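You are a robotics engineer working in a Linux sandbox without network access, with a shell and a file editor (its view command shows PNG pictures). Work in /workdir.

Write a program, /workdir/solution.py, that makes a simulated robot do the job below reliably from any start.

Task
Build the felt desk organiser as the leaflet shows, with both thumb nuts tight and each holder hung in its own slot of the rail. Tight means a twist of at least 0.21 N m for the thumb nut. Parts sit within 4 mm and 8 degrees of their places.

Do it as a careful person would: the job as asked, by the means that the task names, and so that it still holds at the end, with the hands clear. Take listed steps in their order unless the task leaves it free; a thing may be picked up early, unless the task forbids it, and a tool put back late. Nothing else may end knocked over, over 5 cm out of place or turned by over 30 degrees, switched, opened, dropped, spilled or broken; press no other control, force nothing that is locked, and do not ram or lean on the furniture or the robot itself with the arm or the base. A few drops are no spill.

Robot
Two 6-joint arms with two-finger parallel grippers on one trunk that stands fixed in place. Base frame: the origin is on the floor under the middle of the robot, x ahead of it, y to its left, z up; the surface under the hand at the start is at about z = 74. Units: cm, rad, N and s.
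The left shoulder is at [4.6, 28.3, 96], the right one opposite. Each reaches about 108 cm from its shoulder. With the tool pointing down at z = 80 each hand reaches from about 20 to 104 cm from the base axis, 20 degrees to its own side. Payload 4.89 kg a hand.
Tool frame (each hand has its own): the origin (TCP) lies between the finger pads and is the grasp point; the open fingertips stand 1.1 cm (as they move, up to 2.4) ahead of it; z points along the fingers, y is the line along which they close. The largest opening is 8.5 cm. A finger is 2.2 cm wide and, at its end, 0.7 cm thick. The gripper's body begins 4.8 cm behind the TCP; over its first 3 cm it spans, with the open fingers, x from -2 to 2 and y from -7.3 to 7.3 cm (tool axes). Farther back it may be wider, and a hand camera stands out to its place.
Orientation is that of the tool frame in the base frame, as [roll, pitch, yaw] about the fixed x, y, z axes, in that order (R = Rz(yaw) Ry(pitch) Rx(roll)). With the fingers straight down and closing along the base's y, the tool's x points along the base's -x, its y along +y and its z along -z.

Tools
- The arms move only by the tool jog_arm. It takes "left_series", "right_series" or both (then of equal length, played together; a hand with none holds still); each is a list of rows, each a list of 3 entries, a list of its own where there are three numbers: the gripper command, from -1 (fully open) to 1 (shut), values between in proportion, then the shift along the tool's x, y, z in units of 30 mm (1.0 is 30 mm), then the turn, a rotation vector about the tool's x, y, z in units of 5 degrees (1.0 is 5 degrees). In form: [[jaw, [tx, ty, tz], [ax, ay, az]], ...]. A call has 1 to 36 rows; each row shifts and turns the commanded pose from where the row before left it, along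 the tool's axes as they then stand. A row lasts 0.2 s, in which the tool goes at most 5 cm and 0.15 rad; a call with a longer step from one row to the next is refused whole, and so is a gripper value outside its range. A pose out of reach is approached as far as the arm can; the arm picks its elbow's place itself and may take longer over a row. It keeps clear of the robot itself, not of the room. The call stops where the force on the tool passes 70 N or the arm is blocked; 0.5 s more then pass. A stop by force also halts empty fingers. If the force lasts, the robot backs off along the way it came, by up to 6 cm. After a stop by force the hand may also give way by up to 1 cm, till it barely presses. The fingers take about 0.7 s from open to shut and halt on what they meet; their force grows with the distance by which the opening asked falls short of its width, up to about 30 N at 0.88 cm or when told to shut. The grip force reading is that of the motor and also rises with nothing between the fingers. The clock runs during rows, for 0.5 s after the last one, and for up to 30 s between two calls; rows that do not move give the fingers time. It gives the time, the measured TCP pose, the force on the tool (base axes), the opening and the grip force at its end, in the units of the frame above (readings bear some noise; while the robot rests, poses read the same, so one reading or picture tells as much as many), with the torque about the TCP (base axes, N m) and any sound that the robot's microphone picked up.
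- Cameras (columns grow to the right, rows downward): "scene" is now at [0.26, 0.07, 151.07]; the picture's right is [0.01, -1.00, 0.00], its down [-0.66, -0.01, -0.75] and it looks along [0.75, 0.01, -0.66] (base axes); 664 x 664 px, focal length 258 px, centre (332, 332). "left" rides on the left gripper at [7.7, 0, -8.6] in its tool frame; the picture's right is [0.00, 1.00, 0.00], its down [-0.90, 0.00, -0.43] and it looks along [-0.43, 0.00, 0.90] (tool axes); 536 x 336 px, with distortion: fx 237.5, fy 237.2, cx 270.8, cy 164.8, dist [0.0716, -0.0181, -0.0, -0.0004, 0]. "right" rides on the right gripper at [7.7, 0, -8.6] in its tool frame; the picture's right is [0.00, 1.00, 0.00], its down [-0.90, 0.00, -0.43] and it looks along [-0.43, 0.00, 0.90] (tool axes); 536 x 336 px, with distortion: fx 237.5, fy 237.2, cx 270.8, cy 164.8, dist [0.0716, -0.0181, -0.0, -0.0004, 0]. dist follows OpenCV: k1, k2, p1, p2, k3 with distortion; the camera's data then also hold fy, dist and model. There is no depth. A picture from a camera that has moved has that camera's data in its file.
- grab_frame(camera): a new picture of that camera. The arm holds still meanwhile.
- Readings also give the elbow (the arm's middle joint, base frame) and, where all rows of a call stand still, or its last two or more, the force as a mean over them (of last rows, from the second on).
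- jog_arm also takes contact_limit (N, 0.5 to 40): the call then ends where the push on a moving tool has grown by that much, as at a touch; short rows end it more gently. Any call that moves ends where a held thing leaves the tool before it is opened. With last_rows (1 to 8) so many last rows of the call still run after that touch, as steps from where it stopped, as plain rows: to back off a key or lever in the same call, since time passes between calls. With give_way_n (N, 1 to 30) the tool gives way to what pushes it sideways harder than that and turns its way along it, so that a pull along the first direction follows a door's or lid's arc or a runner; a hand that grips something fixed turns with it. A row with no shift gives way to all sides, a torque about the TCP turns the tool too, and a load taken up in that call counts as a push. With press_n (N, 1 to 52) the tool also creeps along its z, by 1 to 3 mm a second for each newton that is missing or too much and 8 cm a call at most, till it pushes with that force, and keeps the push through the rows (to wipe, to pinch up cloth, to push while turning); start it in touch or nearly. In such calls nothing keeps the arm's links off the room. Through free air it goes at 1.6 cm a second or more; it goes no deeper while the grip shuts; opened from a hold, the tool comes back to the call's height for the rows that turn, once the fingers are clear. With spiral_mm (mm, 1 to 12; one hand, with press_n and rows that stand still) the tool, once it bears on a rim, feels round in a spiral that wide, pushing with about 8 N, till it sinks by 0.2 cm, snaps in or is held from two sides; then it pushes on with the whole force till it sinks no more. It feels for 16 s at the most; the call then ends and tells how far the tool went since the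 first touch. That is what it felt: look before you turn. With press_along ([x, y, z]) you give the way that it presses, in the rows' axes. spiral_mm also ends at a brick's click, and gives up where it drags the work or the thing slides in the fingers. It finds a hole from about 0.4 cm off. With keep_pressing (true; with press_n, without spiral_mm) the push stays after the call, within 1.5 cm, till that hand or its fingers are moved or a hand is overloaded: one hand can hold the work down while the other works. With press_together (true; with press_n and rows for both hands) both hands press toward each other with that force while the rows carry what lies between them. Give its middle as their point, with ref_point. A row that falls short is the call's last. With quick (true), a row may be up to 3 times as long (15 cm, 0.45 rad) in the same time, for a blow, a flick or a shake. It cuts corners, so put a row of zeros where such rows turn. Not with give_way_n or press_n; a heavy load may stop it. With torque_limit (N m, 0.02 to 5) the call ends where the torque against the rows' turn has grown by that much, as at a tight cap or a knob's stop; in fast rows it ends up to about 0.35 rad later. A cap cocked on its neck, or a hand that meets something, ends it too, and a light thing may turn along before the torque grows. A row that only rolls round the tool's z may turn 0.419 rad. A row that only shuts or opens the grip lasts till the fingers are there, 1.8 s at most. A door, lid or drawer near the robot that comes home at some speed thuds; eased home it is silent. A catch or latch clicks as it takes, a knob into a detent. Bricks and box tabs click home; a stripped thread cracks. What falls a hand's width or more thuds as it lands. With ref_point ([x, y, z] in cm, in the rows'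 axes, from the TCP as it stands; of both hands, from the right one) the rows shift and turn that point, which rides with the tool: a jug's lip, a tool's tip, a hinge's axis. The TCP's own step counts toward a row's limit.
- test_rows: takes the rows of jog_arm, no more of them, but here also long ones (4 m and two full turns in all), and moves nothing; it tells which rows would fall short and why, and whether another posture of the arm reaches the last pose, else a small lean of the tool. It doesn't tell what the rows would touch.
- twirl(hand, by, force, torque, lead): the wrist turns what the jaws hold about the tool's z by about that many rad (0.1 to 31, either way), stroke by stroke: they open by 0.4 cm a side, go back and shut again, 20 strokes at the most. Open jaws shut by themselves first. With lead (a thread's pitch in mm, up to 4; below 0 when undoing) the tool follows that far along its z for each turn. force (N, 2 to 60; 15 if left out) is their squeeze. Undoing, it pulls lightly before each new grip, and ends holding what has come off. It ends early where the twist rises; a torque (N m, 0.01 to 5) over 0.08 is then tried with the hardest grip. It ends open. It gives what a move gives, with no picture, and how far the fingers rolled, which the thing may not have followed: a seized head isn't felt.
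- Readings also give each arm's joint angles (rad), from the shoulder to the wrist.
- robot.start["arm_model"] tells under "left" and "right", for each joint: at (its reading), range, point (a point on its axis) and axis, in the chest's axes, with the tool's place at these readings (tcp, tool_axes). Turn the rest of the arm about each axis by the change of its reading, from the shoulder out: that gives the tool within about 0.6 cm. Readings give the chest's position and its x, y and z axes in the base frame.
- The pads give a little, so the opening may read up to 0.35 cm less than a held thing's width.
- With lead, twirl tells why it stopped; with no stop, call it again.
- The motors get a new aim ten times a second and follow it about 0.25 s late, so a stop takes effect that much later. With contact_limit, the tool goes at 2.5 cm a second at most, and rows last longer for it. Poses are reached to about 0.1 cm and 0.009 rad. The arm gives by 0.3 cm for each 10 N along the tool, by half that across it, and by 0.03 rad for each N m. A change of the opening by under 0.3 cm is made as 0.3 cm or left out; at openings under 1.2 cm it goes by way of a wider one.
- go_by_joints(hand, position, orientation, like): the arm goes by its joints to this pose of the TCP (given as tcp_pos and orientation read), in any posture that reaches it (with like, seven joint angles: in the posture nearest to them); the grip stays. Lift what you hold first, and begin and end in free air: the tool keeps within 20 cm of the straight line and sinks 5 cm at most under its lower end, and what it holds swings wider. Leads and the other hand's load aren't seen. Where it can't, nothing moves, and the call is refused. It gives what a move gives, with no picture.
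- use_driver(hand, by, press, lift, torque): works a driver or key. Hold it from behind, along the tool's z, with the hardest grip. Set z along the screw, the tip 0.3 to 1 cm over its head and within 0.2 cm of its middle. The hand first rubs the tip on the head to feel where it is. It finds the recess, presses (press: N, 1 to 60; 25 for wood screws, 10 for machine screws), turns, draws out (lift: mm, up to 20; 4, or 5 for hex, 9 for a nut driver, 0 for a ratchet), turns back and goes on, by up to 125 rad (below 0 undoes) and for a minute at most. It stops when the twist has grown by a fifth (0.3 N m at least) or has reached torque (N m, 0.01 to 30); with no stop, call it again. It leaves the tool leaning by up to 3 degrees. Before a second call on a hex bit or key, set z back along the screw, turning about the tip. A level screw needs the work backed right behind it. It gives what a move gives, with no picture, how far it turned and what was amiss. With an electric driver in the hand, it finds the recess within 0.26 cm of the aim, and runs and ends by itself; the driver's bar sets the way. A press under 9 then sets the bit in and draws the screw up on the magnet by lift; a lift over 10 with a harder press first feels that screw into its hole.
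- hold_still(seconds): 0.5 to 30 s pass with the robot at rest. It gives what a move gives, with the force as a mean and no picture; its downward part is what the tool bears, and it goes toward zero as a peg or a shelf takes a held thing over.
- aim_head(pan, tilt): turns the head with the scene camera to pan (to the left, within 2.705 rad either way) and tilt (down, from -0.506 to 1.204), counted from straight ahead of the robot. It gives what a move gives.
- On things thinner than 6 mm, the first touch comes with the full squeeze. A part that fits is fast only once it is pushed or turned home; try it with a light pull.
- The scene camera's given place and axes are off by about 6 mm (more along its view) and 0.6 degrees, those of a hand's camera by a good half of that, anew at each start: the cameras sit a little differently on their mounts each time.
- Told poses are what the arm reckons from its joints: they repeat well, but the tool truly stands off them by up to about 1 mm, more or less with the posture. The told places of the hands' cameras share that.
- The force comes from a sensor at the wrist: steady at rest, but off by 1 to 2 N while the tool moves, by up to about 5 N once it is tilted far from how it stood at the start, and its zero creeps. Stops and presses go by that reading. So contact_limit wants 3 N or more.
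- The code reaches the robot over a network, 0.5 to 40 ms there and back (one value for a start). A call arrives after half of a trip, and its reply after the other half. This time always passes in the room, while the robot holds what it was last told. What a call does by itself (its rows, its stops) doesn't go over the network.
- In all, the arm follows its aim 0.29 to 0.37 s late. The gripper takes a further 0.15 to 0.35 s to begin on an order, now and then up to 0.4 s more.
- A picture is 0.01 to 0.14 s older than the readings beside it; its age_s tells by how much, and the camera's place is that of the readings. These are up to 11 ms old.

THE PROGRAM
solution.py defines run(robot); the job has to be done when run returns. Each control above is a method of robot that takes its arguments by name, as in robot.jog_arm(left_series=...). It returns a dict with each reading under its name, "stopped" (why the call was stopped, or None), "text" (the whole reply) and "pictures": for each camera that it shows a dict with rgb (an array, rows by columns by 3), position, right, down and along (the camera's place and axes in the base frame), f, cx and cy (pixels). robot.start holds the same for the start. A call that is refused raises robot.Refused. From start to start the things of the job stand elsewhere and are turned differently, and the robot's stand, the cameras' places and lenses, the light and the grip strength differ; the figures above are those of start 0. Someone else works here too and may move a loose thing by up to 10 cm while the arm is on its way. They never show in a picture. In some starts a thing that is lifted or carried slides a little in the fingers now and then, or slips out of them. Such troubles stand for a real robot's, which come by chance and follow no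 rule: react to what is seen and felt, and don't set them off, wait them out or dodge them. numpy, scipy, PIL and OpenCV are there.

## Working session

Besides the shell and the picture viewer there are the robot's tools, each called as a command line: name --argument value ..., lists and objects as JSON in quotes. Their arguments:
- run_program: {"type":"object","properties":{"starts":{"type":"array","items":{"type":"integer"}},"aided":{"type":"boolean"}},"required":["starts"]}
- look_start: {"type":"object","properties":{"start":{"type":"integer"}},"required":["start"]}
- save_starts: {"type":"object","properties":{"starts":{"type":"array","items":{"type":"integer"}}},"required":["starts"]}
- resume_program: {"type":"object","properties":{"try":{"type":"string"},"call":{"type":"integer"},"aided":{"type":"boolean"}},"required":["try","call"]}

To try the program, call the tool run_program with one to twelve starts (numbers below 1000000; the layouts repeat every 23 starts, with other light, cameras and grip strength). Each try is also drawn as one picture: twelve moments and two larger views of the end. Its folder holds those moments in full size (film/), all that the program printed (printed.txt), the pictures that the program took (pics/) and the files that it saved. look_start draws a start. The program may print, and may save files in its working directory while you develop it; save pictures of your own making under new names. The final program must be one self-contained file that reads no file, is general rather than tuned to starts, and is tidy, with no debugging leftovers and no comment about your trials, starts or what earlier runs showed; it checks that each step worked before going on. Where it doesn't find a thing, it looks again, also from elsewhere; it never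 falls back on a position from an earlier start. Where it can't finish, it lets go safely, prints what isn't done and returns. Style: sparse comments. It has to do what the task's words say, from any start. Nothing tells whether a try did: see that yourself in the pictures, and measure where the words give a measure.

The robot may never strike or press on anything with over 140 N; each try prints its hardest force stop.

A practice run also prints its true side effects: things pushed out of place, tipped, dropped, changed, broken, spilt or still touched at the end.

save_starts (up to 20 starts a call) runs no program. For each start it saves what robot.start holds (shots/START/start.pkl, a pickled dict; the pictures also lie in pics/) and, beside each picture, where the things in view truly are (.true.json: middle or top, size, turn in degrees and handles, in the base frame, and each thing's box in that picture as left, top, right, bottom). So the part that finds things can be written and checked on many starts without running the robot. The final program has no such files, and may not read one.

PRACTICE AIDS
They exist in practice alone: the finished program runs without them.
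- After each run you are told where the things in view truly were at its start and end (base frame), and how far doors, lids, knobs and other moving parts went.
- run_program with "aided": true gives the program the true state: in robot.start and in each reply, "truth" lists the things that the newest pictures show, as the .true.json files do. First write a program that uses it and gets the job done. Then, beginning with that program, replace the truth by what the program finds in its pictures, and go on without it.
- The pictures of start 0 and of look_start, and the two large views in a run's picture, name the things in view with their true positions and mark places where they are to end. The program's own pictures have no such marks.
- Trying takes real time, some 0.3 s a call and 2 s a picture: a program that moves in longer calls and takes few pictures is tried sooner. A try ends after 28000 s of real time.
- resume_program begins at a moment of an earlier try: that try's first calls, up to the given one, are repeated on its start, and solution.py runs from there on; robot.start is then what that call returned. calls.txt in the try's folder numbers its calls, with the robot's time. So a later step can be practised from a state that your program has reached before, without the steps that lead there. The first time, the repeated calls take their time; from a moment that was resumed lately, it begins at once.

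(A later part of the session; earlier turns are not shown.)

```bash
cd /workdir; grep -n "def sought" -A12 dev/src/*.py; grep -n "def strangers" -B2 -A45 dev/src/c_vision.py; grep -n "def merit" -A22 dev/src/c_vision.py; grep -n "^SURE\|^HUES" dev/src/*.py; grep -n "def colour_marks" -A22 dev/src/c_vision.py; grep -n "def haze" -A14 dev/src/*.py; grep -n "def things" -A10 dev/src/*.py; grep -n "def obstacles" -A14 dev/src/*.py
```

```text
dev/src/d_motion.py:198:    def sought(self):
dev/src/d_motion.py-199-        return [part for part in self.parts.values() if part.lost and part.searches < 2]
dev/src/d_motion.py-200-
dev/src/d_motion.py-201-    def haze(self):
dev/src/d_motion.py-202-        """The space just over the table in which the parts that are sought may lie."""
dev/src/d_motion.py-203-        spots = [part.centre() for part in self.sought() if part.T is not None]
dev/src/d_motion.py-204-        return Solids.boxes([(x - 13, x + 13, y - 13, y + 13, TABLE, TABLE + 6) for x, y, _ in spots])
dev/src/d_motion.py-205-
dev/src/d_motion.py-206-    def obstacles(self, arm):
dev/src/d_motion.py-207-        frame = [self.base] if self.base.lost and self.base.T is not None else []
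dev/src/d_motion.py-208-        haze = self.haze() if arm.solids().gap(self.haze()) > 0.8 else NOTHING
dev/src/d_motion.py-209-        things = solids_of(self.things(arm.part) + frame)
dev/src/d_motion.py-210-        return TOP + self.unknown + haze + things + self.other(arm).solids(loaded=False)
357-        return self.seen.reshape(CELLS)[..., 0] > 2
358-
359:    def strangers(self, things):
360-        """Boxes over whatever is neither bare table nor one of the things, as high as no shot sees table past it."""
361-        known, found = np.zeros(self.table.shape, np.uint8), []
362-        for corners in solids_of(things).corners():
363-            cv2.fillConvexPoly(known, cv2.convexHull(np.int32((corners[:, 1::-1] - CORNER[1::-1]) / CELL + 0.5)), 1)
364-        heights = np.cumprod(self.share("wood") < 0.2, axis=2).sum(2) * CELL
365-        odd = (heights > 0) & self.in_view() & ~np.bool_(cv2.dilate(known, np.ones((11, 11))))
366-        odd = cv2.morphologyEx(odd * cv2.erode(self.table, np.ones((7, 7))), cv2.MORPH_OPEN, np.ones((3, 3)))
367-        for outline in cv2.findContours(odd, cv2.RETR_EXTERNAL, cv2.CHAIN_APPROX_SIMPLE)[0]:
368-            middle, (a, b), angle = cv2.minAreaRect(np.float32(outline[..., ::-1] * CELL + CORNER[:2]))
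369-            if middle[0] < 104:
370-                height = max(heights[cv2.fillPoly(0 * odd, [outline], 1) > 0].max(), 2.5)
371-                shape = fixture_shape([(-a / 2 - 0.3, a / 2 + 0.3, -b / 2 - 0.3, b / 2 + 0.3, 0, height)])
372-                found.append(Thing("stranger", shape, pose((*middle, TABLE), about(Z, angle))))
373-        return found
374-
375-    def agreement(self, colour, things):
376-        alike = solids_of(t for t in things if t.shape is LEAFLET or colour in GREYS and t.shape.colour in GREYS)
377-        share = self.gather(s.tint(colour) * s.unblocked() * (0.5 + 0.5 * s.unexplained(self.table, alike))
378-                            for s in self.shots) / self.seen
379-        cells = np.flatnonzero(share > 0.2)
380-        share[cells[solids_of(things).contain(self.points[cells])]] = 0.2
381-        return (share.reshape(CELLS) ** 2 * self.table[..., None]).ravel()
382-
383-    def propose(self, shape, things, count, leaning=False):
384-        """Likely poses of a shape, found by letting many guesses climb the colour's agreement."""
385-        share = self.agreement(shape.colour, things)
386-        if share.max() < 0.1:
387-            return []
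388-        cells = np.flatnonzero(share > 0.3 * share.max())
389-        crowd = cv2.blur(np.float32(share.reshape(CELLS) ** 2).sum(2), (15, 15)).ravel()
390-        chance = share[cells] ** 2 / np.sqrt(crowd[cells // CELLS[2]] + 0.02)
391-        rests = shape.rests
392-        if leaning:
393-            rests = pose(R=Rotation.random(60, random_state=RNG).as_matrix())
394-            rests[:30, :3, :3] = rot(RNG.normal(size=(30, 3)) * 0.25) @ RNG.choice(shape.rests, 30)[:, :3, :3]
395-        skins = np.float32([np.vstack(skin(shape, T[:3, :3], 60)) for T in rests])
396-        weights = np.r_[np.full(60, 1 / 60), np.full(30, -0.8 / 30)]
397-        strides = np.int32([CELLS[1] * CELLS[2], CELLS[2], 1])
398-
399-        def score(T, kind):
400-            index = np.int32((carry(np.float32(T), skins[kind]) - np.float32(CORNER)) / CELL + 0.5)
401-            return share[np.clip(index, 0, np.int32(CELLS - 1), out=index) @ strides] @ weights
402-
403-        def grounded(T, raised):
404-            low = shape.solids.at(T).lowest() - TABLE
473:def merit(thing, shots, others):
474-    if others.contain(carry(thing.T, thing.shape.filling)).mean() > 0.3 or thing.lowest() < TABLE - 0.5:
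475-        return 0.0
476-    (share, count), marks = support(thing, shots, others), colour_marks(thing, shots, others)
477-    value = share * count / (count + 15) * (0.4 + 0.6 * ramp(marks.sum() / (len(marks) + 1), 0.1, 0.7))
478-    if thing.shape.colour in HUES:
479-        value *= 0.5 + 0.5 * colour_covered(thing, shots) ** 4
480-    upright = (thing.T @ thing.shape.twins)[:, 2, 2].max() > 0.9
481-    return value if upright else 0.92 * value
482-
483-
484-def best_shots(thing, shots, count=6):
485-    """The shots that show most of the thing from nearest."""
486-    points = carry(thing.T, thing.shape.edges[::8, :3])
487-
488-    def worth(shot):
489-        uv, ok = shot.project(points)
490-        return shot.unblocked()[uv[ok, 1].astype(int), uv[ok, 0].astype(int)].sum() / norm(shot.eye - thing.centre())
491-
492-    return shots if len(shots) <= count else sorted(shots, key=worth)[-count:]
493-
494-
495-def best_fit(shape, guesses, shots, others, doubt=None, spans=(5, 3, 2)):
dev/src/c_vision.py:5:HUES = {"red": (2, 14), "orange": (-50, 15), "yellow": (-87, 11), "green": (-147, 14), "teal": (174, 6),
dev/src/c_vision.py:11:SURE = 0.55
283:def colour_marks(thing, shots, others):
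284-    """For each visible point on the thing's surface, how well the shots show its colour there."""
285-    points = carry(thing.T, skin(thing.shape, thing.T[:3, :3])[0])
286-    marks = [[]]
287-    for shot in shots:
288-        uv, ok = shot.project(points)
289-        ok &= ~(others + shot.arms).hide(points, shot.eye, 0.1)
290-        marks.append(shot.tint(thing.shape.colour)[uv[ok, 1].round().astype(int), uv[ok, 0].round().astype(int)])
291-    return np.concatenate(marks)
292-
293-
294-def colour_covered(thing, shots):
295-    """How much of the colour around the thing lies within its outline."""
296-    inside, total = 0.0, 1.0
297-    for shot in shots:
298-        uv, ok = shot.project(thing.solids().corners())
299-        if ok.any():
300-            low = np.maximum(uv.min((0, 1)) - 7, 0).astype(int)
301-            high = np.minimum(uv.max((0, 1)) + 8, shot.size).astype(int)
302-            tint = shot.tint(thing.shape.colour)[low[1]:high[1], low[0]:high[0]] > 0.7
303-            outline = np.zeros(tint.shape, np.uint8)
304-            for corners in np.int32(((uv - low) * 16).clip(-99999, 99999)):
305-                cv2.fillConvexPoly(outline, cv2.convexHull(corners), 1, shift=4)
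dev/src/d_motion.py:201:    def haze(self):
dev/src/d_motion.py-202-        """The space just over the table in which the parts that are sought may lie."""
dev/src/d_motion.py-203-        spots = [part.centre() for part in self.sought() if part.T is not None]
dev/src/d_motion.py-204-        return Solids.boxes([(x - 13, x + 13, y - 13, y + 13, TABLE, TABLE + 6) for x, y, _ in spots])
dev/src/d_motion.py-205-
dev/src/d_motion.py-206-    def obstacles(self, arm):
dev/src/d_motion.py-207-        frame = [self.base] if self.base.lost and self.base.T is not None else []
dev/src/d_motion.py-208-        haze = self.haze() if arm.solids().gap(self.haze()) > 0.8 else NOTHING
dev/src/d_motion.py-209-        things = solids_of(self.things(arm.part) + frame)
dev/src/d_motion.py-210-        return TOP + self.unknown + haze + things + self.other(arm).solids(loaded=False)
dev/src/d_motion.py-211-
dev/src/d_motion.py-212-    def room(self, points):
dev/src/d_motion.py-213-        """How far points are from the table's edge."""
dev/src/d_motion.py-214-        cells = np.clip(((points[..., :2] - CORNER[:2]) / CELL).round().astype(int), 0, CELLS[:2] - 1)
dev/src/d_motion.py-215-        return self.bare[cells[..., 0], cells[..., 1]]
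dev/src/d_motion.py:190:    def things(self, *but):
dev/src/d_motion.py-191-        """Everything with a known pose; what is mounted counts as part of the base."""
dev/src/d_motion.py-192-        return [t for t in self.fixtures + list(self.parts.values())
dev/src/d_motion.py-193-                if not t.lost and t not in but and t not in self.base.mounted]
dev/src/d_motion.py-194-
dev/src/d_motion.py-195-    def holder(self, part):
dev/src/d_motion.py-196-        return next((arm for arm in self.arms if arm.part is part), None)
dev/src/d_motion.py-197-
dev/src/d_motion.py-198-    def sought(self):
dev/src/d_motion.py-199-        return [part for part in self.parts.values() if part.lost and part.searches < 2]
dev/src/d_motion.py-200-
dev/src/d_motion.py:206:    def obstacles(self, arm):
dev/src/d_motion.py-207-        frame = [self.base] if self.base.lost and self.base.T is not None else []
dev/src/d_motion.py-208-        haze = self.haze() if arm.solids().gap(self.haze()) > 0.8 else NOTHING
dev/src/d_motion.py-209-        things = solids_of(self.things(arm.part) + frame)
dev/src/d_motion.py-210-        return TOP + self.unknown + haze + things + self.other(arm).solids(loaded=False)
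dev/src/d_motion.py-211-
dev/src/d_motion.py-212-    def room(self, points):
dev/src/d_motion.py-213-        """How far points are from the table's edge."""
dev/src/d_motion.py-214-        cells = np.clip(((points[..., :2] - CORNER[:2]) / CELL).round().astype(int), 0, CELLS[:2] - 1)
dev/src/d_motion.py-215-        return self.bare[cells[..., 0], cells[..., 1]]
dev/src/d_motion.py-216-
dev/src/d_motion.py-217-    def hazard(self, part, paths):
dev/src/d_motion.py-218-        """The length of each path, weighted by how easily the part would leave the table if it fell there."""
dev/src/d_motion.py-219-        room = np.minimum(self.room(paths), 100 - paths[..., 0])
dev/src/d_motion.py-220-        scatter = 1.5 + (0.45 if part.shape is NUT else 0.25) * np.maximum(paths[..., 2] - TABLE, 0)
```

```bash
cd /workdir; cat dev/src/g_building.py
```

```text
# Building. For each part in the leaflet's order: its place on the base, and the height at which it goes in.

SEATS = {"first post": (pose((-ROD, 0, PLATE)), ROD_TOP),
         "second post": (pose((ROD, 0, PLATE), about(Z, 180)), ROD_TOP),
         "wide panel": (pose((0, 0, RIB)), POST_TOP),
         "rail": (pose((0, 0, 8.7)), POST_TOP),
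         "narrow panel": (pose((0, 0, 11.1)), POST_TOP),
         "top bar": (pose((0, 0, POST_TOP)), ROD_TOP),
         "first nut": (pose((-ROD, 0, 17.2)), ROD_TOP),
         "second nut": (pose((ROD, 0, 17.2)), ROD_TOP)}
RAIL_TOP = 11.1
FEET = {name: RAIL_TOP + 0.28 - SHAPES[name].corners[:, 2].max() for name in SLOTS}
SEATS.update({name: (pose((x, -1.3, FEET[name])), FEET[name] + 1.6) for name, x in SLOTS.items()})
FRAME = Solids.join([SHAPES["base"].solids] + [SHAPES[name].solids.at(SEATS[name][0]) for name in list(SEATS)[:6]])
HANGING = nudged(pose(), np.array([0, -0.03, -0.15, 0.065, 0, 0]), np.array([0, -0.7, RAIL_TOP - 0.8]))
GROOVED = ("wide panel", "rail", "narrow panel")
TIGHT = 0.32


def coaxial(tools):
    return tools[:, 2, 2] < -0.98


def near(edges, spot, radius):
    return edges[norm(edges[:, :3] - spot, axis=1) < radius]


class Builder(Handler):
    def __init__(self, robot):
        super().__init__(robot)
        self.site, self.tight = None, set()

    def small_parts(self):
        return [part for part in self.parts.values() if part.shape.radius < 7 and not part.lost]

    def seat(self, part):
        return self.base.T @ SEATS[part.name][0]

    def rise(self, part):
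        seat, entry = SEATS[part.name]
        return entry - seat[2, 3]

    def offset(self, part, points=None):
        """How far points of the part, or else its middle, are from their seat in the base's axes; and its turn."""
        turned, seat = part.T @ part.shape.twins, self.seat(part)
        angles = apart(turned, seat)[1]
        points = part.shape.middle[None] if points is None else np.array(points, float)
        shifts = (carry(turned[angles.argmin()], points) - carry(seat, points)) @ self.base.T[:3, :3]
        return shifts.squeeze(), angles.min()

    def is_seated(self, part):
        """A holder's weight presses the rail a little into the felt, so it may hang that much lower."""
        shifts, angle = self.offset(part, part.shape.middle + np.outer((-10, 10), X) * (part.shape.radius > 12))
        shifts[:, 2] += np.clip(-shifts[:, 2], 0, 0.3) * (part.name in SLOTS)
        tilt = 12 if part.shape is NUT else 7.5
        return max(norm(shifts, axis=1).max() / 0.38, angle / tilt) < 1 + 0.1 * np.clip(self.misses - 2, 0, 5)

    def is_engaged(self, part):
        """Whether the part is already on its rod, in its grooves or in its slot."""
        if part.name in SLOTS:
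            points = [(x, 0.6, RAIL_TOP - FEET[part.name]) for x in (-1, 1)]
        else:
            points = [(-14, 0, 0), (14, 0, 0)] if part.shape.radius > 12 else [(0, 0, 0), (0, 0, 2)]
        shifts, angle = self.offset(part, points)
        return (norm(shifts[:, :2], axis=1).max() < 0.5 and shifts[:, 2].min() > -1.3
                and shifts[:, 2].max() < self.rise(part) - 0.2 and (angle < 15 or part.shape is POST))

    def hover(self, part):
        """Where the part waits before it goes in, from its seat."""
        return (0, -1.3, self.rise(part) + 0.6) if part.name in SLOTS else (0, 0, self.rise(part) + 1.3)

    def plan(self, part, site=None, keep_out=None):
        base, seat = self.base.T if site is None else site, SEATS[part.name][0]
        twins, first = part.shape.twins[::2 if part.shape is NUT else 1], self.hover(part)
        if self.is_engaged(part):
            twins, first = twins[[apart(base @ seat @ twins, part.T)[1].argmin()]], self.offset(part)[0]
        shifts = np.vstack([first, np.outer(np.linspace(first[2], 0, 2 + int(first[2] / 3)), Z)])
        ways = [base @ pose(shifts) @ seat @ twin for twin in twins]
        if part.shape is NUT:
            return Plan(self, part, ways, coaxial, keep_out, self.is_engaged(part))
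        return Plan(self, part, ways, None, keep_out)

    def choose_site(self, stuck=()):
        """Where the base is best slid to, so that the hands reach all over it."""
        base, small = self.base, [part for part in self.small_parts() if part not in stuck]
        x, y, yaw = np.mgrid[-28:5, -12:13:2, -24:25:4].reshape(3, -1)
        sites = nudged(base.T, np.c_[x, y, np.zeros((len(x), 3)), np.radians(yaw)], base.centre())
        cost = 0.1 * np.hypot(x, y) + 0.04 * abs(yaw) + 2 * (abs(x) + abs(y) + abs(yaw) > 0)
        fixed, plate = self.others(base, *small), base.shape.solids[:1]
        for t in np.linspace(0, 1, 9)[1:]:
            cost[plate.at(between(base.T, sites, t)).gap(fixed) < min(plate.at(base.T).gap(fixed) - 0.05, 1.2)] = NEVER
        fetcher = min(self.arms, key=lambda arm: norm(arm.shoulder - self.parts["wide panel"].centre()))
        probes = [(self.arms, pose([(x, 0, 21)], DOWN), 2, 900) for x in (-ROD, ROD)]
        probes += [(self.arms, pose([(x, -3.5, 18)], about(X, 15) @ DOWN), 2, 100) for x in SLOTS.values()]
        probes += [([fetcher], pose([(-3, 0, 25), (3, 0, 25)], DOWN), 6, 25)]
        for arms, tools, weight, fine in probes:
            stretch = np.min([arm.posture(sites @ tool)[0] for arm in arms for tool in tools], 0)
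            cost += weight * ramp(stretch, REACH - 4, REACH - 1) + fine * ramp(stretch, REACH - 1.2, REACH + 9)
        border = self.room(carry(sites, base.shape.corners)).min(1)
        cost += 30 * ramp(border, 3, 0) + 5 * ramp(border, 12, 3) ** 2
        sites, cost = sites[np.argsort(cost)[:900]], np.sort(cost)[:900]
        swept = plate.at(between(base.T, sites[:, None], np.linspace(0, 1, 7)))
        cost += 6 * ramp(FRAME.at(sites).gap(fixed, 6.0), 6, 0) ** 2
        in_way = np.array([(swept.gap(p.solids()).min(1) < 1.0) & (apart(sites, base.T)[0] > 0.1) for p in small])
        cost += 3.5 * in_way.sum(0) + sum(ramp(FRAME.at(sites).gap(p.solids(), 4.0), 4, 1) * ~flags
                                          for p, flags in zip(small, in_way))
        return sites[cost.argmin()]

    def prepare(self):
        """Clears the way for the base and slides it within reach; tells whether it is there."""
        if self.site is None:
            self.site = self.choose_site()
        base, site, stuck = self.base, self.site, []
        swept = base.shape.solids[:1].at(straight(base.T, site, 3)).flat()
        far = apart(base.T, site)[0] > 0.9 or apart(base.T, site)[1] > 4
        later, keep_out = solids_of(self.fixtures) + FRAME.at(site), swept + FRAME.at(site)
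        for part in sorted(self.small_parts(), key=lambda p: not self.holder(p)):
            now, then = (fetching(self.arms, part, around).min() for around in (self.others(part), later))
            in_way = far and part.solids().gap(swept) < 0.9
            if self.holder(part) or in_way or then > now + 6:
                plan = self.plan(part, site, keep_out)
                if plan.cost == NEVER:
                    plan = Plan(self, part, [], keep_out=keep_out)
                if plan.cost < NEVER or self.holder(part):
                    self.advance(plan)
                    return False
                stuck += [part] * int(in_way)
        if stuck:
            self.site = self.choose_site(stuck)
            raise Trouble(f"the {stuck[0].name} cannot be taken out of the way of the base")
        if far:
            self.drag(site)
        return not far

    def drag(self, site):
        """Slides the base over the table by its two rods."""
        base, holds = self.base, {}
        path = straight(base.T, site, 0.5)
        heading, pitch, roll, height = np.array(list(product(range(-60, 61, 15), (25, 35, 45, 55), (0, 180),
                                                             (6, 8, 10, 12, 14)))).T
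        R = about(Z, heading) @ about(Y, -pitch) @ DOWN @ about(Z, roll)
        for arm in self.arms:
            rod = ROD * arm.side * np.sign(base.T[1, 0]) * X
            tools = pose(place(path, rod)[:, None] + height[:, None] * Z - R[:, :, 2], R)
            ends = tools[[0, -1]] @ pose(-BACK * Z)
            checked = np.concatenate([tools[::4], tools[-1:], ends])
            gap = (arm.links(checked) + hand_solids(4.0).at(checked)).gap(self.others(base) + TOP).min(0)
            gap = np.minimum(gap, hand_solids(4.0).at(tools[0]).gap(base.solids()))
            cost = strain(arm, checked).max(0) + 0.15 * height + 4 * ramp(gap, 1.5, 0.3) + 0.01 * abs(heading)
            cost[(gap < 0.3) | (heading * arm.side > 15)] = NEVER
            if cost.min() == NEVER:
                raise NoWay("no way to take the base by its rods")
            holds[arm] = rod, height[cost.argmin()], R[cost.argmin()]

        def tool(arm, T):
            rod, height, R = holds[arm]
            return pose(place(T, rod) + height * Z - R[:, 2], R)

        for arm in self.arms:
            self.jaws(arm, 4.0)
            self.travel(arm, tool(arm, base.T) @ pose(-BACK * Z))
        self.check_base()
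        for arm in self.arms:
            if self.glide(arm, tool(arm, base.T), 0.6, contact_limit=6):
                raise Trouble("a hand met something on its way to a rod")
        for arm in self.arms:
            self.jaws(arm, 0)
        stopped = "a rod was missed"
        if all(0.3 < arm.width < 0.9 for arm in self.arms):
            path = straight(base.T, site, 0.5)
            stopped = self.jog({arm: tool(arm, path) for arm in self.arms}, contact_limit=25)
            base.move(path[sum(apart(tool(arm, path), arm.T)[0] for arm in self.arms).argmin()])
        for arm in self.arms:
            self.jaws(arm, 4.0)
            self.back_off(arm)
        self.check_base()
        if stopped:
            raise Trouble(f"sliding the base: {stopped}")

    def check_base(self):
        self.base.shots = [self.shoot(arm) for arm in self.arms]
        if not self.refit(self.base, self.base.shots, doubt=SETTLED):
            raise Lost(self.base, "is not where it was")

    def watch(self, arm, part, count, keep_out=NOTHING):
        """Shots of where the part meets the frame, by the free hand from around it and by the part's own hand."""
        observer, edges, spot = self.other(arm), part.edges(), part.centre()
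        if part.shape.radius > 12:
            ends = carry(part.T, part.shape.middle + np.outer((-14, 14), X))
            if self.is_engaged(part):
                edge_sets = [edges, self.base.edges()] + [near(edges, end, 8) for end in ends]
                return self.look_around(observer, edge_sets, count, (24, 32), keep_out, 5.0) + [self.shoot(arm)]
            spot = min(ends, key=lambda end: norm(end - observer.shoulder))
        entry = self.base.T[2, 3] + (RAIL_TOP if part.name in SLOTS else SEATS[part.name][1])
        spot[2] = np.clip(entry, edges[:, 2].min(), edges[:, 2].max())
        edge_sets = [near(edges, spot, 6), near(self.base.edges(), spot, 8)]
        return self.look_around(observer, edge_sets, count, (19, 26, 34), keep_out) + [self.shoot(arm)]

    def glance(self):
        return [self.shoot(arm) for arm in self.arms if not arm.is_home()]

    def lift(self, arm):
        """A holder that is at its slot leaves it the way it came."""
        shift, hover = self.offset(arm.part)[0], self.hover(arm.part)
        if arm.part.name in SLOTS and norm(shift - Z) < 1.3:
            self.draw_out(arm, pose((hover[2] - shift[2]) * Z) @ arm.T)
            self.draw_out(arm, pose(hover[1] * self.base.T[:3, 1]) @ arm.T)
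        super().lift(arm)

    def lower(self, arm, goal, pace, limit):
        """Lowers the held part, yielding to chamfers that push it aside; tells whether it got there."""
        blocks = 0
        for _ in range(6):
            height = arm.T[2, 3]
            if not self.glide(arm, goal, pace, contact_limit=limit + blocks):
                return True
            push = (self.feel(arm) - arm.free_load)[:3]
            blocks += int(norm(push[:2]) < max(0.5 * push[2], 1.2) and arm.T[2, 3] > height - 0.15)
            if blocks > 1:
                break
            aside = 0.07 * ramp(norm(push[:2]), 0.8, 3) * unit(push * (1, 1, 0))
            goal = pose(aside) @ goal
            self.glide(arm, pose(aside + 0.04 * Z) @ arm.T)
        return False

    def is_caught(self, arm, way=Z):
        """Whether the held part withstands a light pull."""
        start = arm.T
        caught = self.glide(arm, pose(0.6 * way) @ start, 0.12, contact_limit=4)
        self.glide(arm, start, 0.3, contact_limit=4)
        return bool(caught)

    def enter(self, arm, part, tool):
        """Gets the held part started on its rod or in its slot. After a miss a short part feels around for it."""
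        misses = min(self.misses, 2)
        aim = RNG.normal(size=3) * (0.05, 0.05, 0) * misses + (0, -0.06 * (part.name in SLOTS), self.rise(part) + 0.4)
        arm.free_load = self.feel(arm)
        for k in range(1 + 4 * misses * (part.shape.radius < 12)):
            start = pose(aim + 0.13 * np.sqrt(k) * about(Z, 137.5 * k) @ X)
            if k:
                self.draw_out(arm, pose((tool(start)[2, 3] - arm.T[2, 3]) * Z) @ arm.T)
            if self.start_in(arm, part, tool, start):
                return True
        return False

    def start_in(self, arm, part, tool, start):
        """Tries once from a pose just over the entry. Into the grooves a part goes one end first."""
        rise = self.rise(part)
        if part.name in GROOVED:
            start = nudged(start, np.array([-0.35, 0, 0, 0, 0.04, 0]), np.array([14.4, 0, POST_TOP + 0.4]))
        self.settle(arm, tool(start), 0.07, place(inv(tool(pose())) @ self.seat(part), (0, 0, 0)))
        if part.shape is NUT:
            for limit in (4, 7):
                self.glide(arm, tool(pose(-1.3 * Z) @ start), 0.12, contact_limit=limit)
                if self.is_caught(arm):
                    return True
            return self.misses > 1 and self.is_engaged(part)
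        if not self.lower(arm, tool(pose(-1.1 * Z) @ start), 0.12, 3.5 if part.name in SLOTS else 4):
            return False
        if part.name in GROOVED:
            self.glide(arm, tool(pose((0.45, 0, -1.1)) @ start), 0.12, contact_limit=5)
            if not self.lower(arm, tool(pose((0.1, 0, rise - 0.7))), 0.06, 5):
                return False
        return part.shape.radius < 12 or abs((self.feel(arm) - arm.free_load)[3:] @ self.base.T[:3, 1]) < 0.24

    def joggle(self, arm):
        """Eases the held part off the step that a rod has below its thread."""
        self.glide(arm, pose(0.08 * Z) @ arm.T)
        for _ in range(4):
            push = (self.feel(arm) - arm.free_load) * (1, 1, 0, 0, 0, 1)
            if norm(push[:3]) < 1.5 and abs(push[5]) < 0.12:
                break
            self.glide(arm, nudged(arm.T, push * (0.03, 0.03, 0, 0, 0, 0.025), arm.T[:3, 3]))
        t = np.linspace(0, 2 * np.pi, 37)
        shifts = np.c_[0.13 * np.sin(2 * t), 0.2 * np.sin(5 * t), -0.06 * t] @ self.base.T[:3, :3].T
        self.jog({arm: pose(shifts) @ arm.T}, contact_limit=15)

    def seat_down(self, arm, part, tool):
        """Lowers the entered part till just over its seat. The felt is soft and a push would wedge the rail."""
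        x, y, z = self.offset(part)[0]
        if z > 1.5:
            self.lower(arm, tool(pose((0 if part.name in GROOVED else x / 2, y / 2, 0.6))), 0.5, 9)
        height = tool(pose(0.1 * Z))[2, 3]
        for attempt in range(4):
            self.glide(arm, pose((height - arm.T[2, 3]) * Z) @ arm.T, 0.15, contact_limit=4 + min(self.misses, 4))
            if part.name in GROOVED or part.name in SLOTS or arm.T[2, 3] < height + 0.2 or attempt == 3:
                break
            self.joggle(arm)

    def untwist_rail(self, arm):
        """The holders' weight wedges the rail in its grooves. A light push back frees it to rise with the felt."""
        self.glide(arm, pose(0.5 * self.base.T[:3, 1]) @ arm.T, 0.1, contact_limit=4)

    def is_in(self, arm, part):
        """Whether the part is seen on its rod, in its grooves or in its slot. A hidden holder is tried with a pull."""
        retreat, shots, hold = arm.solids(arm.T @ pose(-BACK * Z), False), [], arm.hold
        for count in (1 + (part.name in SLOTS), 2):
            if arm.part:
                arm.hold, part.T = hold, arm.T @ hold
            shots += self.watch(arm, part, count, retreat)
            if self.refit(part, shots, True) and self.is_engaged(part):
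                return True
        return (part.name in SLOTS and self.is_engaged(part) and self.is_hidden(part, shots)
                and self.is_caught(arm, -self.base.T[:3, 1]))

    def insert(self, arm, part, seat):
        """Brings the held part to its seat, given in the base's frame, and lets go of it once it is seen there."""
        hover, observer = pose(self.hover(part)), self.other(arm)

        def tool(shift):
            return self.base.T @ shift @ seat @ inv(arm.hold)

        def give_up(why):
            self.misses += 1
            self.draw_out(arm, pose((tool(hover)[2, 3] - arm.T[2, 3]) * Z) @ arm.T)
            raise Trouble(f"the {part.name} {why}")

        if not self.is_engaged(part):
            if abs(self.offset(part)[0][:2]).max() > 2:
                self.lift(arm)
            for _ in range(3):
                self.travel(arm, tool(hover))
                if not self.refit(part, self.watch(arm, part, 2), True):
                    self.misses += 1
                    if self.misses % 3 == 0:
                        self.put_aside(arm)
                    raise Trouble(f"the {part.name} cannot be made out in the hand")
                if norm(carry(tool(hover) @ arm.hold - part.T, part.shape.corners), axis=1).max() < 0.8:
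                    break
            if observer.solids().gap(arm.solids(straight(arm.T, tool(pose()), 3)).flat()) < 2:
                self.withdraw(observer)
            self.glide(arm, tool(hover), 0.6)
            if not self.enter(arm, part, tool):
                give_up("did not go in")
        if part.shape is NUT:
            self.tighten(arm, part)
        else:
            self.seat_down(arm, part, tool)
        if not self.is_in(arm, part) and arm.part:
            give_up("did not go down")
        if arm.part and abs(self.offset(part)[0][2] - 0.1) > 0.25:
            self.seat_down(arm, part, tool)
        if part.name in SLOTS:
            self.untwist_rail(arm)
        self.let_go(arm)
        if part.name in SLOTS:
            part.T = self.base.T @ HANGING @ seat
        if not self.refit(part, self.glance(), True, np.r_[0.2, 0.2, 0.3, [0.2 / part.shape.radius] * 3]):
            raise Lost(part, "is not to be seen in its place")
        if not self.is_seated(part):
            self.misses += 1
            raise Trouble(f"the {part.name} is not yet in its place")

    def tighten(self, arm, part):
        """Twirls the started nut till it stops twice. A hand that is not deep and square on it is first set so."""
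        arm.release()
        height = np.clip(self.offset(part)[0][2], 0, self.rise(part)) + 0.3 + tip_ahead(arm.span)
        shift = place(self.seat(part), height * Z) - arm.T[:3, 3]
        square = nudged(arm.T, np.r_[shift, np.cross(arm.T[:3, 2], -Z)], arm.T[:3, 3])
        if norm(shift[:2]) > 0.2 or shift[2] < -0.35 or apart(arm.T, square)[1] > 3:
            self.jaws(arm, arm.span + SPARE)
            self.glide(arm, square, 0.3, contact_limit=8)
        stops = ""
        for _ in range(7):
            reply = self.read(self.robot.twirl(hand=arm.name, by=31, force=25, torque=TIGHT, lead=1.0), True)
            stops += reply["stopped"] or ""
            if stops.count("torque") > 1:
                self.tight.add(part)
            if part in self.tight or "nothing" in stops:
                break
        arm.asked, part.T = arm.width, self.seat(part)

    def mount(self, part):
        """Does the next step for a part; tells whether it is in place."""
        if not self.holder(part) and self.is_seated(part) and (part.shape is not NUT or part in self.tight):
            self.base.mounted.append(part)
            hung = sum(other.name in SLOTS for other in self.base.mounted)
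            for other in self.base.mounted:
                if other.name not in SLOTS:
                    other.T = pose(-0.05 * hung * (other.name in GROOVED[1:]) * Z) @ self.seat(other)
            self.misses, self.left.shunned, self.right.shunned = 0, [], []
            return True
        plan = self.plan(part)
        arm = self.advance(plan)
        if arm:
            self.insert(arm, part, inv(self.base.T) @ plan.ways[plan.step[3]][-1])
        return False

    def assign(self, first, second):
        """Gives two like parts the seats that are the easier to get them to."""
        if first.lost or second.lost or second in self.base.mounted:
            return
        costs = []
        for _ in range(2):
            costs.append(sum(min(self.plan(part).cost, 50) for part in (first, second)))
            first.T, second.T, first.shots, second.shots = second.T, first.T, second.shots, first.shots
        if costs[1] < costs[0]:
            first.T, second.T, first.shots, second.shots = second.T, first.T, second.shots, first.shots

    def locate(self, part, shots=()):
        """The frame, and a part that was last seen in it, are first looked for in their places."""
        if part.mounted:
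            part.lost = not self.follow(part, 2 * np.diag(PUSHED), self.close_ups(part.edges(), 3, (28, 36)))
        elif self.site is not None and part is not self.base and self.is_engaged(part):
            part.lost, part.shots = False, []
            part.lost = self.confirm(part, True) < 0.45
        else:
            part.lost = True
        if part.lost:
            super().locate(part, shots)

    def persist(self, step, *needed):
        """Repeats a step until it tells that it is done, and picks up after whatever goes wrong."""
        troubles = 0
        for part in needed:
            part.searches = min(part.searches, 1)
        for _ in range(44):
            try:
                if self.sought():
                    self.locate(self.sought()[0])
                elif troubles > 9 or any(part.lost for part in (self.base, *needed)):
                    break
                elif step():
                    return True
            except (Trouble, self.robot.Refused) as trouble:
                print(trouble)
                troubles += 1
        return False

    def let_be(self):
        """Sets down whatever is held and draws both hands back."""
        for attempt, arm in product(range(3), self.arms):
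            with suppress(Trouble, self.robot.Refused):
                if arm.part and self.is_engaged(arm.part):
                    self.let_go(arm)
                elif arm.part and attempt < 2:
                    self.put_aside(arm)
                elif arm.part:
                    self.glide(arm, pose((TABLE - 0.5 - arm.part.lowest()) * Z) @ arm.T, 0.5, contact_limit=4)
                    self.let_go(arm)
                self.withdraw(arm)

    def mount_all(self):
        """Does the leaflet's open steps in their order; tells whether at least the frame stands."""
        for name in SEATS:
            part = self.parts[name]
            if part in self.base.mounted:
                continue
            if name.startswith("first"):
                self.assign(part, self.parts[name.replace("first", "second")])
            if not self.persist(partial(self.mount, part), part):
                if name not in SLOTS and part.shape is not NUT:
                    return False
                self.let_be()
        return True

    def review(self):
        """Looks the holders over once more; one that is not seen in its slot is an open step again."""
        hung = [part for part in self.base.mounted if part.name in SLOTS]
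        shots = self.close_ups(np.vstack([part.edges() for part in hung]), 3, (24, 31)) if hung else []
        for part in hung if shots else []:
            self.base.mounted.remove(part)
            part.lost = not (self.refit(part, shots, True) and self.is_engaged(part))
            self.base.mounted += [part] * (not part.lost)
        return True

    def build(self):
        self.survey()
        self.persist(self.prepare, self.parts["wide panel"])
        if self.mount_all():
            self.persist(self.review)
            self.mount_all()


def run(robot):
    builder = Builder(robot)
    try:
        builder.build()
    except (Trouble, robot.Refused) as trouble:
        print(trouble)
    builder.let_be()
    missing = [name for name in SEATS if builder.parts[name] not in builder.base.mounted]
    print("Not done: " + ", ".join(missing) if missing else "The organiser is built.")
```

```bash
cd /workdir; diff -r dev/src_2225 dev/src; cat dev/cup141.py; cat dev/strang.py
```

```text
diff -r dev/src_2225/c_vision.py dev/src/c_vision.py
329,330c329,330
<     def ground(self, colour):
<         return (self.gather(s.tint(colour) * s.unblocked() for s in self.shots) / self.seen).reshape(CELLS)[..., 0]
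---
>     def share(self, colour):
>         return (self.gather(s.tint(colour) * s.unblocked() for s in self.shots) / self.seen).reshape(CELLS)
333c333
<         wood = cv2.morphologyEx(np.uint8(self.ground("wood") > 0.6), cv2.MORPH_OPEN, np.ones((3, 3)))
---
>         wood = cv2.morphologyEx(np.uint8(self.share("wood")[..., 0] > 0.6), cv2.MORPH_OPEN, np.ones((3, 3)))
341c341
<         white, found = cv2.morphologyEx(self.ground("metal"), cv2.MORPH_CLOSE, np.ones((3, 3))), []
---
>         white, found = cv2.morphologyEx(self.share("metal")[..., 0], cv2.MORPH_CLOSE, np.ones((3, 3))), []
353a354,372
>         return found
> 
>     def in_view(self):
>         return self.seen.reshape(CELLS)[..., 0] > 2
> 
>     def strangers(self, things):
>         """Boxes over whatever is neither bare table nor one of the things, as high as no shot sees table past it."""
>         known, found = np.zeros(self.table.shape, np.uint8), []
>         for corners in solids_of(things).corners():
>             cv2.fillConvexPoly(known, cv2.convexHull(np.int32((corners[:, 1::-1] - CORNER[1::-1]) / CELL + 0.5)), 1)
>         heights = np.cumprod(self.share("wood") < 0.2, axis=2).sum(2) * CELL
>         odd = (heights > 0) & self.in_view() & ~np.bool_(cv2.dilate(known, np.ones((11, 11))))
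>         odd = cv2.morphologyEx(odd * cv2.erode(self.table, np.ones((7, 7))), cv2.MORPH_OPEN, np.ones((3, 3)))
>         for outline in cv2.findContours(odd, cv2.RETR_EXTERNAL, cv2.CHAIN_APPROX_SIMPLE)[0]:
>             middle, (a, b), angle = cv2.minAreaRect(np.float32(outline[..., ::-1] * CELL + CORNER[:2]))
>             if middle[0] < 104:
>                 height = max(heights[cv2.fillPoly(0 * odd, [outline], 1) > 0].max(), 2.5)
>                 shape = fixture_shape([(-a / 2 - 0.3, a / 2 + 0.3, -b / 2 - 0.3, b / 2 + 0.3, 0, height)])
>                 found.append(Thing("stranger", shape, pose((*middle, TABLE), about(Z, angle))))
diff -r dev/src_2225/d_motion.py dev/src/d_motion.py
180a181
>         self.unknown = Solids.boxes([(58, 135, -150, 150, TABLE, TABLE + 20)])
208c209,210
<         return TOP + haze + solids_of(self.things(arm.part) + frame) + self.other(arm).solids(loaded=False)
---
>         things = solids_of(self.things(arm.part) + frame)
>         return TOP + self.unknown + haze + things + self.other(arm).solids(loaded=False)
diff -r dev/src_2225/e_looking.py dev/src/e_looking.py
7c7
< UNSEEN = fixture_shape([(58, 135, -90, 70, TABLE, TABLE + 20)])
---
> BEYOND = Solids.boxes([(58, 135, -150, -70, TABLE, TABLE + 26), (58, 135, 62, 150, TABLE, TABLE + 26)])
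109d108
<         self.fixtures = [Thing("unseen", UNSEEN, pose())]
124a124
>         self.unknown = BEYOND + solids_of(space.strangers(self.things()))
130a131
>         self.unknown = BEYOND
142,153c143,144
<         known = np.zeros(self.table.shape, np.uint8)
<         for corners in solids_of(self.things()).corners():
<             cv2.fillConvexPoly(known, cv2.convexHull(np.int32((corners[:, 1::-1] - CORNER[1::-1]) / CELL + 0.5)), 1)
<         seen = space.seen.reshape(CELLS)[..., 0] > 2
<         odd = (space.ground("wood") < 0.2) & seen & ~np.bool_(cv2.dilate(known, np.ones((11, 11))))
<         odd = cv2.morphologyEx(odd * cv2.erode(self.table, np.ones((7, 7))), cv2.MORPH_OPEN, np.ones((3, 3)))
<         for outline in cv2.findContours(odd, cv2.RETR_EXTERNAL, cv2.CHAIN_APPROX_SIMPLE)[0]:
<             middle, (a, b), angle = cv2.minAreaRect(np.float32(outline[..., ::-1] * CELL + CORNER[:2]))
<             if middle[0] < 104:
<                 shape = fixture_shape([(-a / 2 - 0.3, a / 2 + 0.3, -b / 2 - 0.3, b / 2 + 0.3, 0, 2.5)])
<                 self.fixtures.append(Thing("stranger", shape, pose((*middle, TABLE), about(Z, angle))))
<         self.bare = cv2.distanceTransform(np.uint8(self.table * seen), cv2.DIST_L2, 5) * CELL
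---
>         self.fixtures += space.strangers(self.things())
>         self.bare = cv2.distanceTransform(np.uint8(self.table * space.in_view()), cv2.DIST_L2, 5) * CELL
import sys,glob,time
from rec import *
d='../runs/040_start141'
class R: start=START
b=Builder(R); cams={'left':b.left.camera,'right':b.right.camera}
shots=[]
for name,p in pics(d)[:80]:
    u,_,vt=np.linalg.svd(np.array([p[k] for k in('right','down','along')]).T); T=pose(p['position'],u@vt)@inv(CAMERA)
    s=Shot(p,cams[name],hand_solids(8.5)[:-1].at(T)); s.file=p['file'][-13:-4]; shots.append(s)
b.overview=lambda: shots[:12]
b.confirm=lambda *a:1; b.locate=lambda *a:None
b.survey()
for s in shots: s.settle()
cup=b.parts['pen cup']; tr=truth(3)
print([(n,round(merit(p,p.shots,b.others(p)),2)) for n,p in b.parts.items()])
print('err',apart(cup.T,tr['pen cup'],cup.shape.middle),[c.error.round(3) for c in cams.values()])
ims=[]
for s in shots[12:]:
    uv,ok=s.project(cup.centre()[None])
    if ok[0] and norm(s.eye-cup.centre())<28 and abs(uv[0,0]-270)<60:
        m,T=polish(cup.shape,[tr['pen cup']],cup.shots[-4:]+[s],b.others(cup)); t=cup.copy_at(T)
        print(s.file,s.eye.round(),round(merit(t,[s],b.others(cup)),2),np.round(support(t,[s],b.others(cup)),2),colour_marks(t,[s],b.others(cup)).mean().round(2),round(colour_covered(t,[s]),2),s.wood.round())
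        if len(ims)<8: ims.append(zoom(s,[t],b.others(cup),t.centre(),7,380))
show(ims,4)
import sys,glob,time
from rec import *
CAMT=CAMERA
def run(d):
    class R: start=START
    b=Builder(R); cams={'left':b.left.camera,'right':b.right.camera}
    shots=[]
    for name,p in [x for x in pics(d) if '000_' not in x[1]['file']][:12]:
        u,_,vt=np.linalg.svd(np.array([p[k] for k in('right','down','along')]).T); T=pose(p['position'],u@vt)@inv(CAMT)
        shots.append(Shot(p,cams[name],hand_solids(8.5)[:-1].at(T)))
    b.overview=lambda: shots
    asked=[]
    def confirm(part,leaning=False): asked.append((part.name,part.centre().round().tolist())); b.pre=b.unknown; return 1
    b.confirm=confirm; b.locate=lambda part,shots=(): asked.append((part.name,'LOST'))
    b.survey()
    f=lambda S:[(np.round(c.min(0)[:2]).astype(int).tolist(),np.round(c.max(0)-(0,0,TABLE)).astype(int).tolist()) for c in S.corners()]
    print(d[-12:],int(d.split('start')[1].split('/')[0])%23,asked,'POST',f(solids_of([t for t in b.fixtures if t.name=='stranger'])),'PRE',f(b.pre)[2:] if hasattr(b,'pre') else '',flush=True)
    pickle.dump([(t.name,t.T,[tuple(np.c_[t.shape.corners.min(0),t.shape.corners.max(0)].ravel())]) for t in b.fixtures if t.name=='stranger'],open(f"str_{int(d.split('start')[1].split('/')[0])%23}.pkl",'wb'))
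for d in sys.argv[1:]: run(d)
```

```bash
cd /workdir; sed -n 225,283p dev/src/c_vision.py; sed -n 495,560p dev/src/c_vision.py; cat dev/rec.py; ls -d runs/040* 2>/dev/null || ls | head -40
```

```text
def surprise(steps):
    return 2 * np.log1p(2 * dot(steps, steps))


def candidates(thing, spread, shots, others, count=4, span=36):
    """Steps from the believed pose, in units of the spread, that lay many samples on edges."""
    found = sightings(thing, shots, others, span)
    if not found:
        return []
    J = np.vstack([seen.motion(thing.centre()) for seen in found]) @ spread
    weights = np.concatenate([seen.trust() for seen in found])
    marks = np.float32(ramp(np.vstack([seen.peaks for seen in found]), 3, 11))
    steps = RNG.standard_t(3, (2000, 6)) * (RNG.random((2000, 6)) < 0.6) * 1.5
    for blur, size in ((5, 0.6), (3.5, 0.4), (2.5, 0.2), (1.6, 0.1), (1.3, 0)):
        spreadout = np.minimum(cv2.GaussianBlur(marks, (31, 1), blur) * 2.5 * blur, 1)
        spreadout -= 0.5 * cv2.blur(spreadout, (41, 1))
        index = np.clip(2 * (steps @ J.T + span) + 0.5, 0, 4 * span).astype(int)
        value = spreadout[np.arange(len(J)), index] @ weights - surprise(steps)
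        steps = steps[np.argsort(0.6 * ranks(steps.round() @ 9.0 ** np.arange(6), value) - value)[:100]]
        if size:
            kicks = RNG.standard_t(3, (900, 6)) * (RNG.random((900, 6)) < 0.4) * size
            steps = np.vstack([steps, np.tile(steps, (9, 1)) + kicks])
    chosen = []
    for step in steps:
        if all(abs(J @ (step - other)).max() > 3 for other in chosen):
            chosen.append(step)
    return chosen[:count]


def track(thing, spread, shots, others):
    """The likeliest pose near the believed one as (evidence, support, pose). A column of spread is a likely error."""
    options = []
    for start in [np.zeros(6)] + candidates(thing, spread, shots, others):
        trial = thing.copy_at(nudged(thing.T, spread @ start, thing.centre()))
        spans = (3, 2, 2) if start.any() else (5, 3, 2, 2)
        adjust([trial], [spread @ spread.T], shots, others, spans, careful=True)
        step = np.linalg.solve(spread, np.r_[trial.centre() - thing.centre(), rotvec(trial.T @ inv(thing.T))])
        weight, share = evidence(trial, shots, others)
        options.append((weight - surprise(step), share, trial.T))
    return max(options, key=lambda option: option[0])


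def skin(shape, R, count=90):
    """Points that show the shape's colour when it is turned by R, and points just beside it that do not."""
    rng, solids = np.random.default_rng(1), shape.solids
    half = solids.size[:, :3] + 0.75 * solids.size[:, 3:]
    faces = half.prod(1)[:, None] / half
    area = (faces * (1 if shape.colour in HUES else abs(R[2]) + 1e-4)).ravel()
    box, axis = np.divmod(rng.choice(len(area), 12 * count, p=area / area.sum()), 3)
    spot = rng.uniform(-1, 1, (len(box), 3))
    spot[np.arange(len(box)), axis] = rng.choice((-1, 1), len(box)) if shape.colour in HUES else np.sign(R[2, axis])
    points = solids.T[box, :3, 3] + spot * np.maximum(half[box] - 0.1, 0)
    beside = points + np.c_[unit(rng.normal(size=(len(box), 2))) * 1.3, np.zeros(len(box))] @ R
    level, level_beside = points @ R[:2].T, beside @ R[:2].T
    clear = norm(level_beside[:, None] - level[:400], axis=2).min(1) > 0.8
    return points[:count], np.resize(beside[clear], (count // 2, 3))


def colour_marks(thing, shots, others):
def best_fit(shape, guesses, shots, others, doubt=None, spans=(5, 3, 2)):
    """Each guess fitted to the edges, as (merit, pose) with the best first."""
    results = []
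    for T in guesses:
        trial = Thing("", shape, T)
        useful = best_shots(trial, shots)
        adjust([trial], [doubt_of(trial) if doubt is None else doubt], useful, others, spans)
        results.append((merit(trial, useful, others), trial.T))
    return sorted(results, key=lambda r: -r[0])


def lookalikes(shape, T):
    """The poses that fill nearly the same space as T."""
    extent = np.ptp(shape.corners, axis=0)
    turns = [R for R in Rotation.create_group("O").as_matrix().round()
             if abs(abs(R) @ extent - extent).max() < 1.45]
    found = [T]
    for other in T @ shape.turned(turns):
        if is_new(shape, other, found, 9, 20):
            found.append(other)
    return found + [T @ pose(X * d) for d in (-1.4, -0.7, 0.7, 1.4) if shape.radius > 12]


def jiggled(shape, T, size, leaning=False):
    swing = np.array([1, 1, leaning, leaning / shape.radius, leaning / shape.radius, 1 / max(shape.radius, 3)])
    return nudged(T, RNG.normal(size=6) * swing * size, place(T, shape.middle))


def polish(shape, guesses, shots, others, leaning=False):
    """The best of the guesses and of its lookalikes, with its merit."""
    doubt = FREE if leaning else None
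    results = best_fit(shape, guesses, shots, others, doubt)
    for attempt in range(4):
        best = results[0][1]
        guesses = lookalikes(shape, best)
        if not leaning:
            height = shape.solids.at(best).lowest() - TABLE
            level = [T for T, angle in (levelled(shape, T) for T in guesses) if angle < 30]
            guesses = [at_height(shape, T, h) for T in level for h in ((0, height) if height > 0.25 else (0,))]
            guesses += [pose(d * Z) @ best for d in (-0.5, 0.5, 1) if height + d > 0.3]
        if attempt:
            guesses = [jiggled(shape, T, 0.3, leaning) for T in guesses * (1 + 8 // len(guesses))]
        results = sorted(results + best_fit(shape, guesses, shots, others, doubt), key=lambda r: -r[0])
        if results[0][0] > SURE and not is_new(shape, results[0][1], [best], 0.25, 5):
            break
    on_table = [r for r in results if shape.solids.at(r[1]).lowest() < TABLE + 0.25 and r[0] > 0.95 * results[0][0]]
    return (on_table or results)[0]


def search(shape, space, things, leaning=False):
    """The best pose for a shape anywhere in the space, among other things, with its merit."""
    guesses = space.propose(shape, things, 14, leaning)
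    return polish(shape, guesses, space.shots, solids_of(things), leaning) if guesses else (0.0, None)
from data import *
import sol
START=pickle.load(open('/workdir/shots/0/start.pkl','rb'))
def load(path):
    st=pickle.load(open(path if path[0]=='/' else '/workdir/runs/'+path,'rb'))
    class R: start=START
    s=Builder(R)
    for n,(T,lost) in st['parts'].items(): s.parts[n].T,s.parts[n].lost=T,lost
    s.base.mounted=[s.parts[n] for n in st['mounted']]
    s.fixtures=[Thing(n,{"leaflet":LEAFLET,"peg holder":PEG_HOLDER,"slotted holder":SLOTTED_HOLDER}.get(n) or fixture_shape(b),T) for n,T,b in st['fixtures']]
    s.table,s.bare,s.site,s.unknown=st['table'],st['bare'],st['site'],BEYOND
    for a,(e,w,asked,part,hold,span,T,width,*_) in zip(s.arms,st['arms']):
        a.camera.error,a.camera.wood,a.asked,a.part,a.hold,a.span,a.T,a.aim,a.width=e,w,asked,s.parts.get(part),hold,span,T,T,width
    for a in s.arms:
        if a.part: a.grip(a.part,inv(a.hold),a.span)
    shots=[]
    for told,png,focal,centre,lens,right,wood,aT,aS in st.get('shots',[]):
        pic=dict(right=told[:3,0],down=told[:3,1],along=told[:3,2],position=told[:3,3],rgb=cv2.imdecode(png,1),f=focal[0],fy=focal[1],cx=centre[0],cy=centre[1],dist=lens)
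        h=Shot(pic,s.arms[right].camera,Solids(aT,aS)); h.wood=wood; shots.append(h)
    return s,s.parts.get(st.get('part')),shots,st
def true_of(part,truth):
    key=part.name.split()[-1] if part.shape in(POST,NUT) else part.name
    c=[(t,place(part.T,TN[t['name']][1])-t['centre']) for t in truth or [] if TN.get(t['name'],[0])[0]==key]
    return min(c,key=lambda x:norm(x[1])) if c else (None,np.full(3,np.nan))
def zoom(shot,things,others,centre,size,px=500,dots=True):
    half=float(np.clip(size*237/norm(shot.eye-centre),15,200)); sc=px/2/half
    o=shot.project(np.array([centre],float))[0][0].round()-half
    im=cv2.warpAffine((255*(shot.image/255)**.7).astype('uint8'),np.array([[sc,0,-o[0]*sc],[0,sc,-o[1]*sc]],float),(px,px),flags=cv2.INTER_CUBIC)
    for t in things if dots else []:
        for f in sightings(t,[shot],others+solids_of([x for x in things if x is not t]),1.5):
            for q,off,g in zip((f.uv-o)*sc,f.offset,f.strength):
                cv2.circle(im,(int(q[0]*16),int(q[1]*16)),20,(0,255,0) if g>6 and abs(off)<.8 else (255,0,255),-1,cv2.LINE_AA,4)
    return im[::-1,::-1] if shot.R[2,1]>0 else im
def show(ims,cols): grid(ims,cols,'/workdir/view/a.png')
def ortho(h,T,o,u,v,ru,rv,sc=45,gamma=.8):
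    a,b=np.meshgrid(ru[0]+np.arange(int((ru[1]-ru[0])*sc))/sc,rv[1]-np.arange(int((rv[1]-rv[0])*sc))/sc)
    P=carry(T,(np.array(o)+a[...,None]*u+b[...,None]*v).reshape(-1,3)); uv=h.project(P)[0].reshape(a.shape+(2,))
    im=sample(h.image,uv[...,0],uv[...,1],cv2.INTER_CUBIC).clip(0,255); im=(255*(im/255)**gamma).astype('uint8').copy()
    for x in range(int(np.ceil(ru[0])),int(ru[1])+1):
        for y in range(int(np.ceil(rv[0])),int(rv[1])+1): cv2.circle(im,(int((x-ru[0])*sc),int((rv[1]-y)*sc)),1+(y==0 or x%5==0),(0,255,255),-1)
    return im
runs/040_start135
runs/040_start137
runs/040_start138
runs/040_start139
runs/040_start140
runs/040_start141
runs/040_start142
runs/040_start143
runs/040_start144
runs/040_start145
runs/040_start146
runs/040_start147
```

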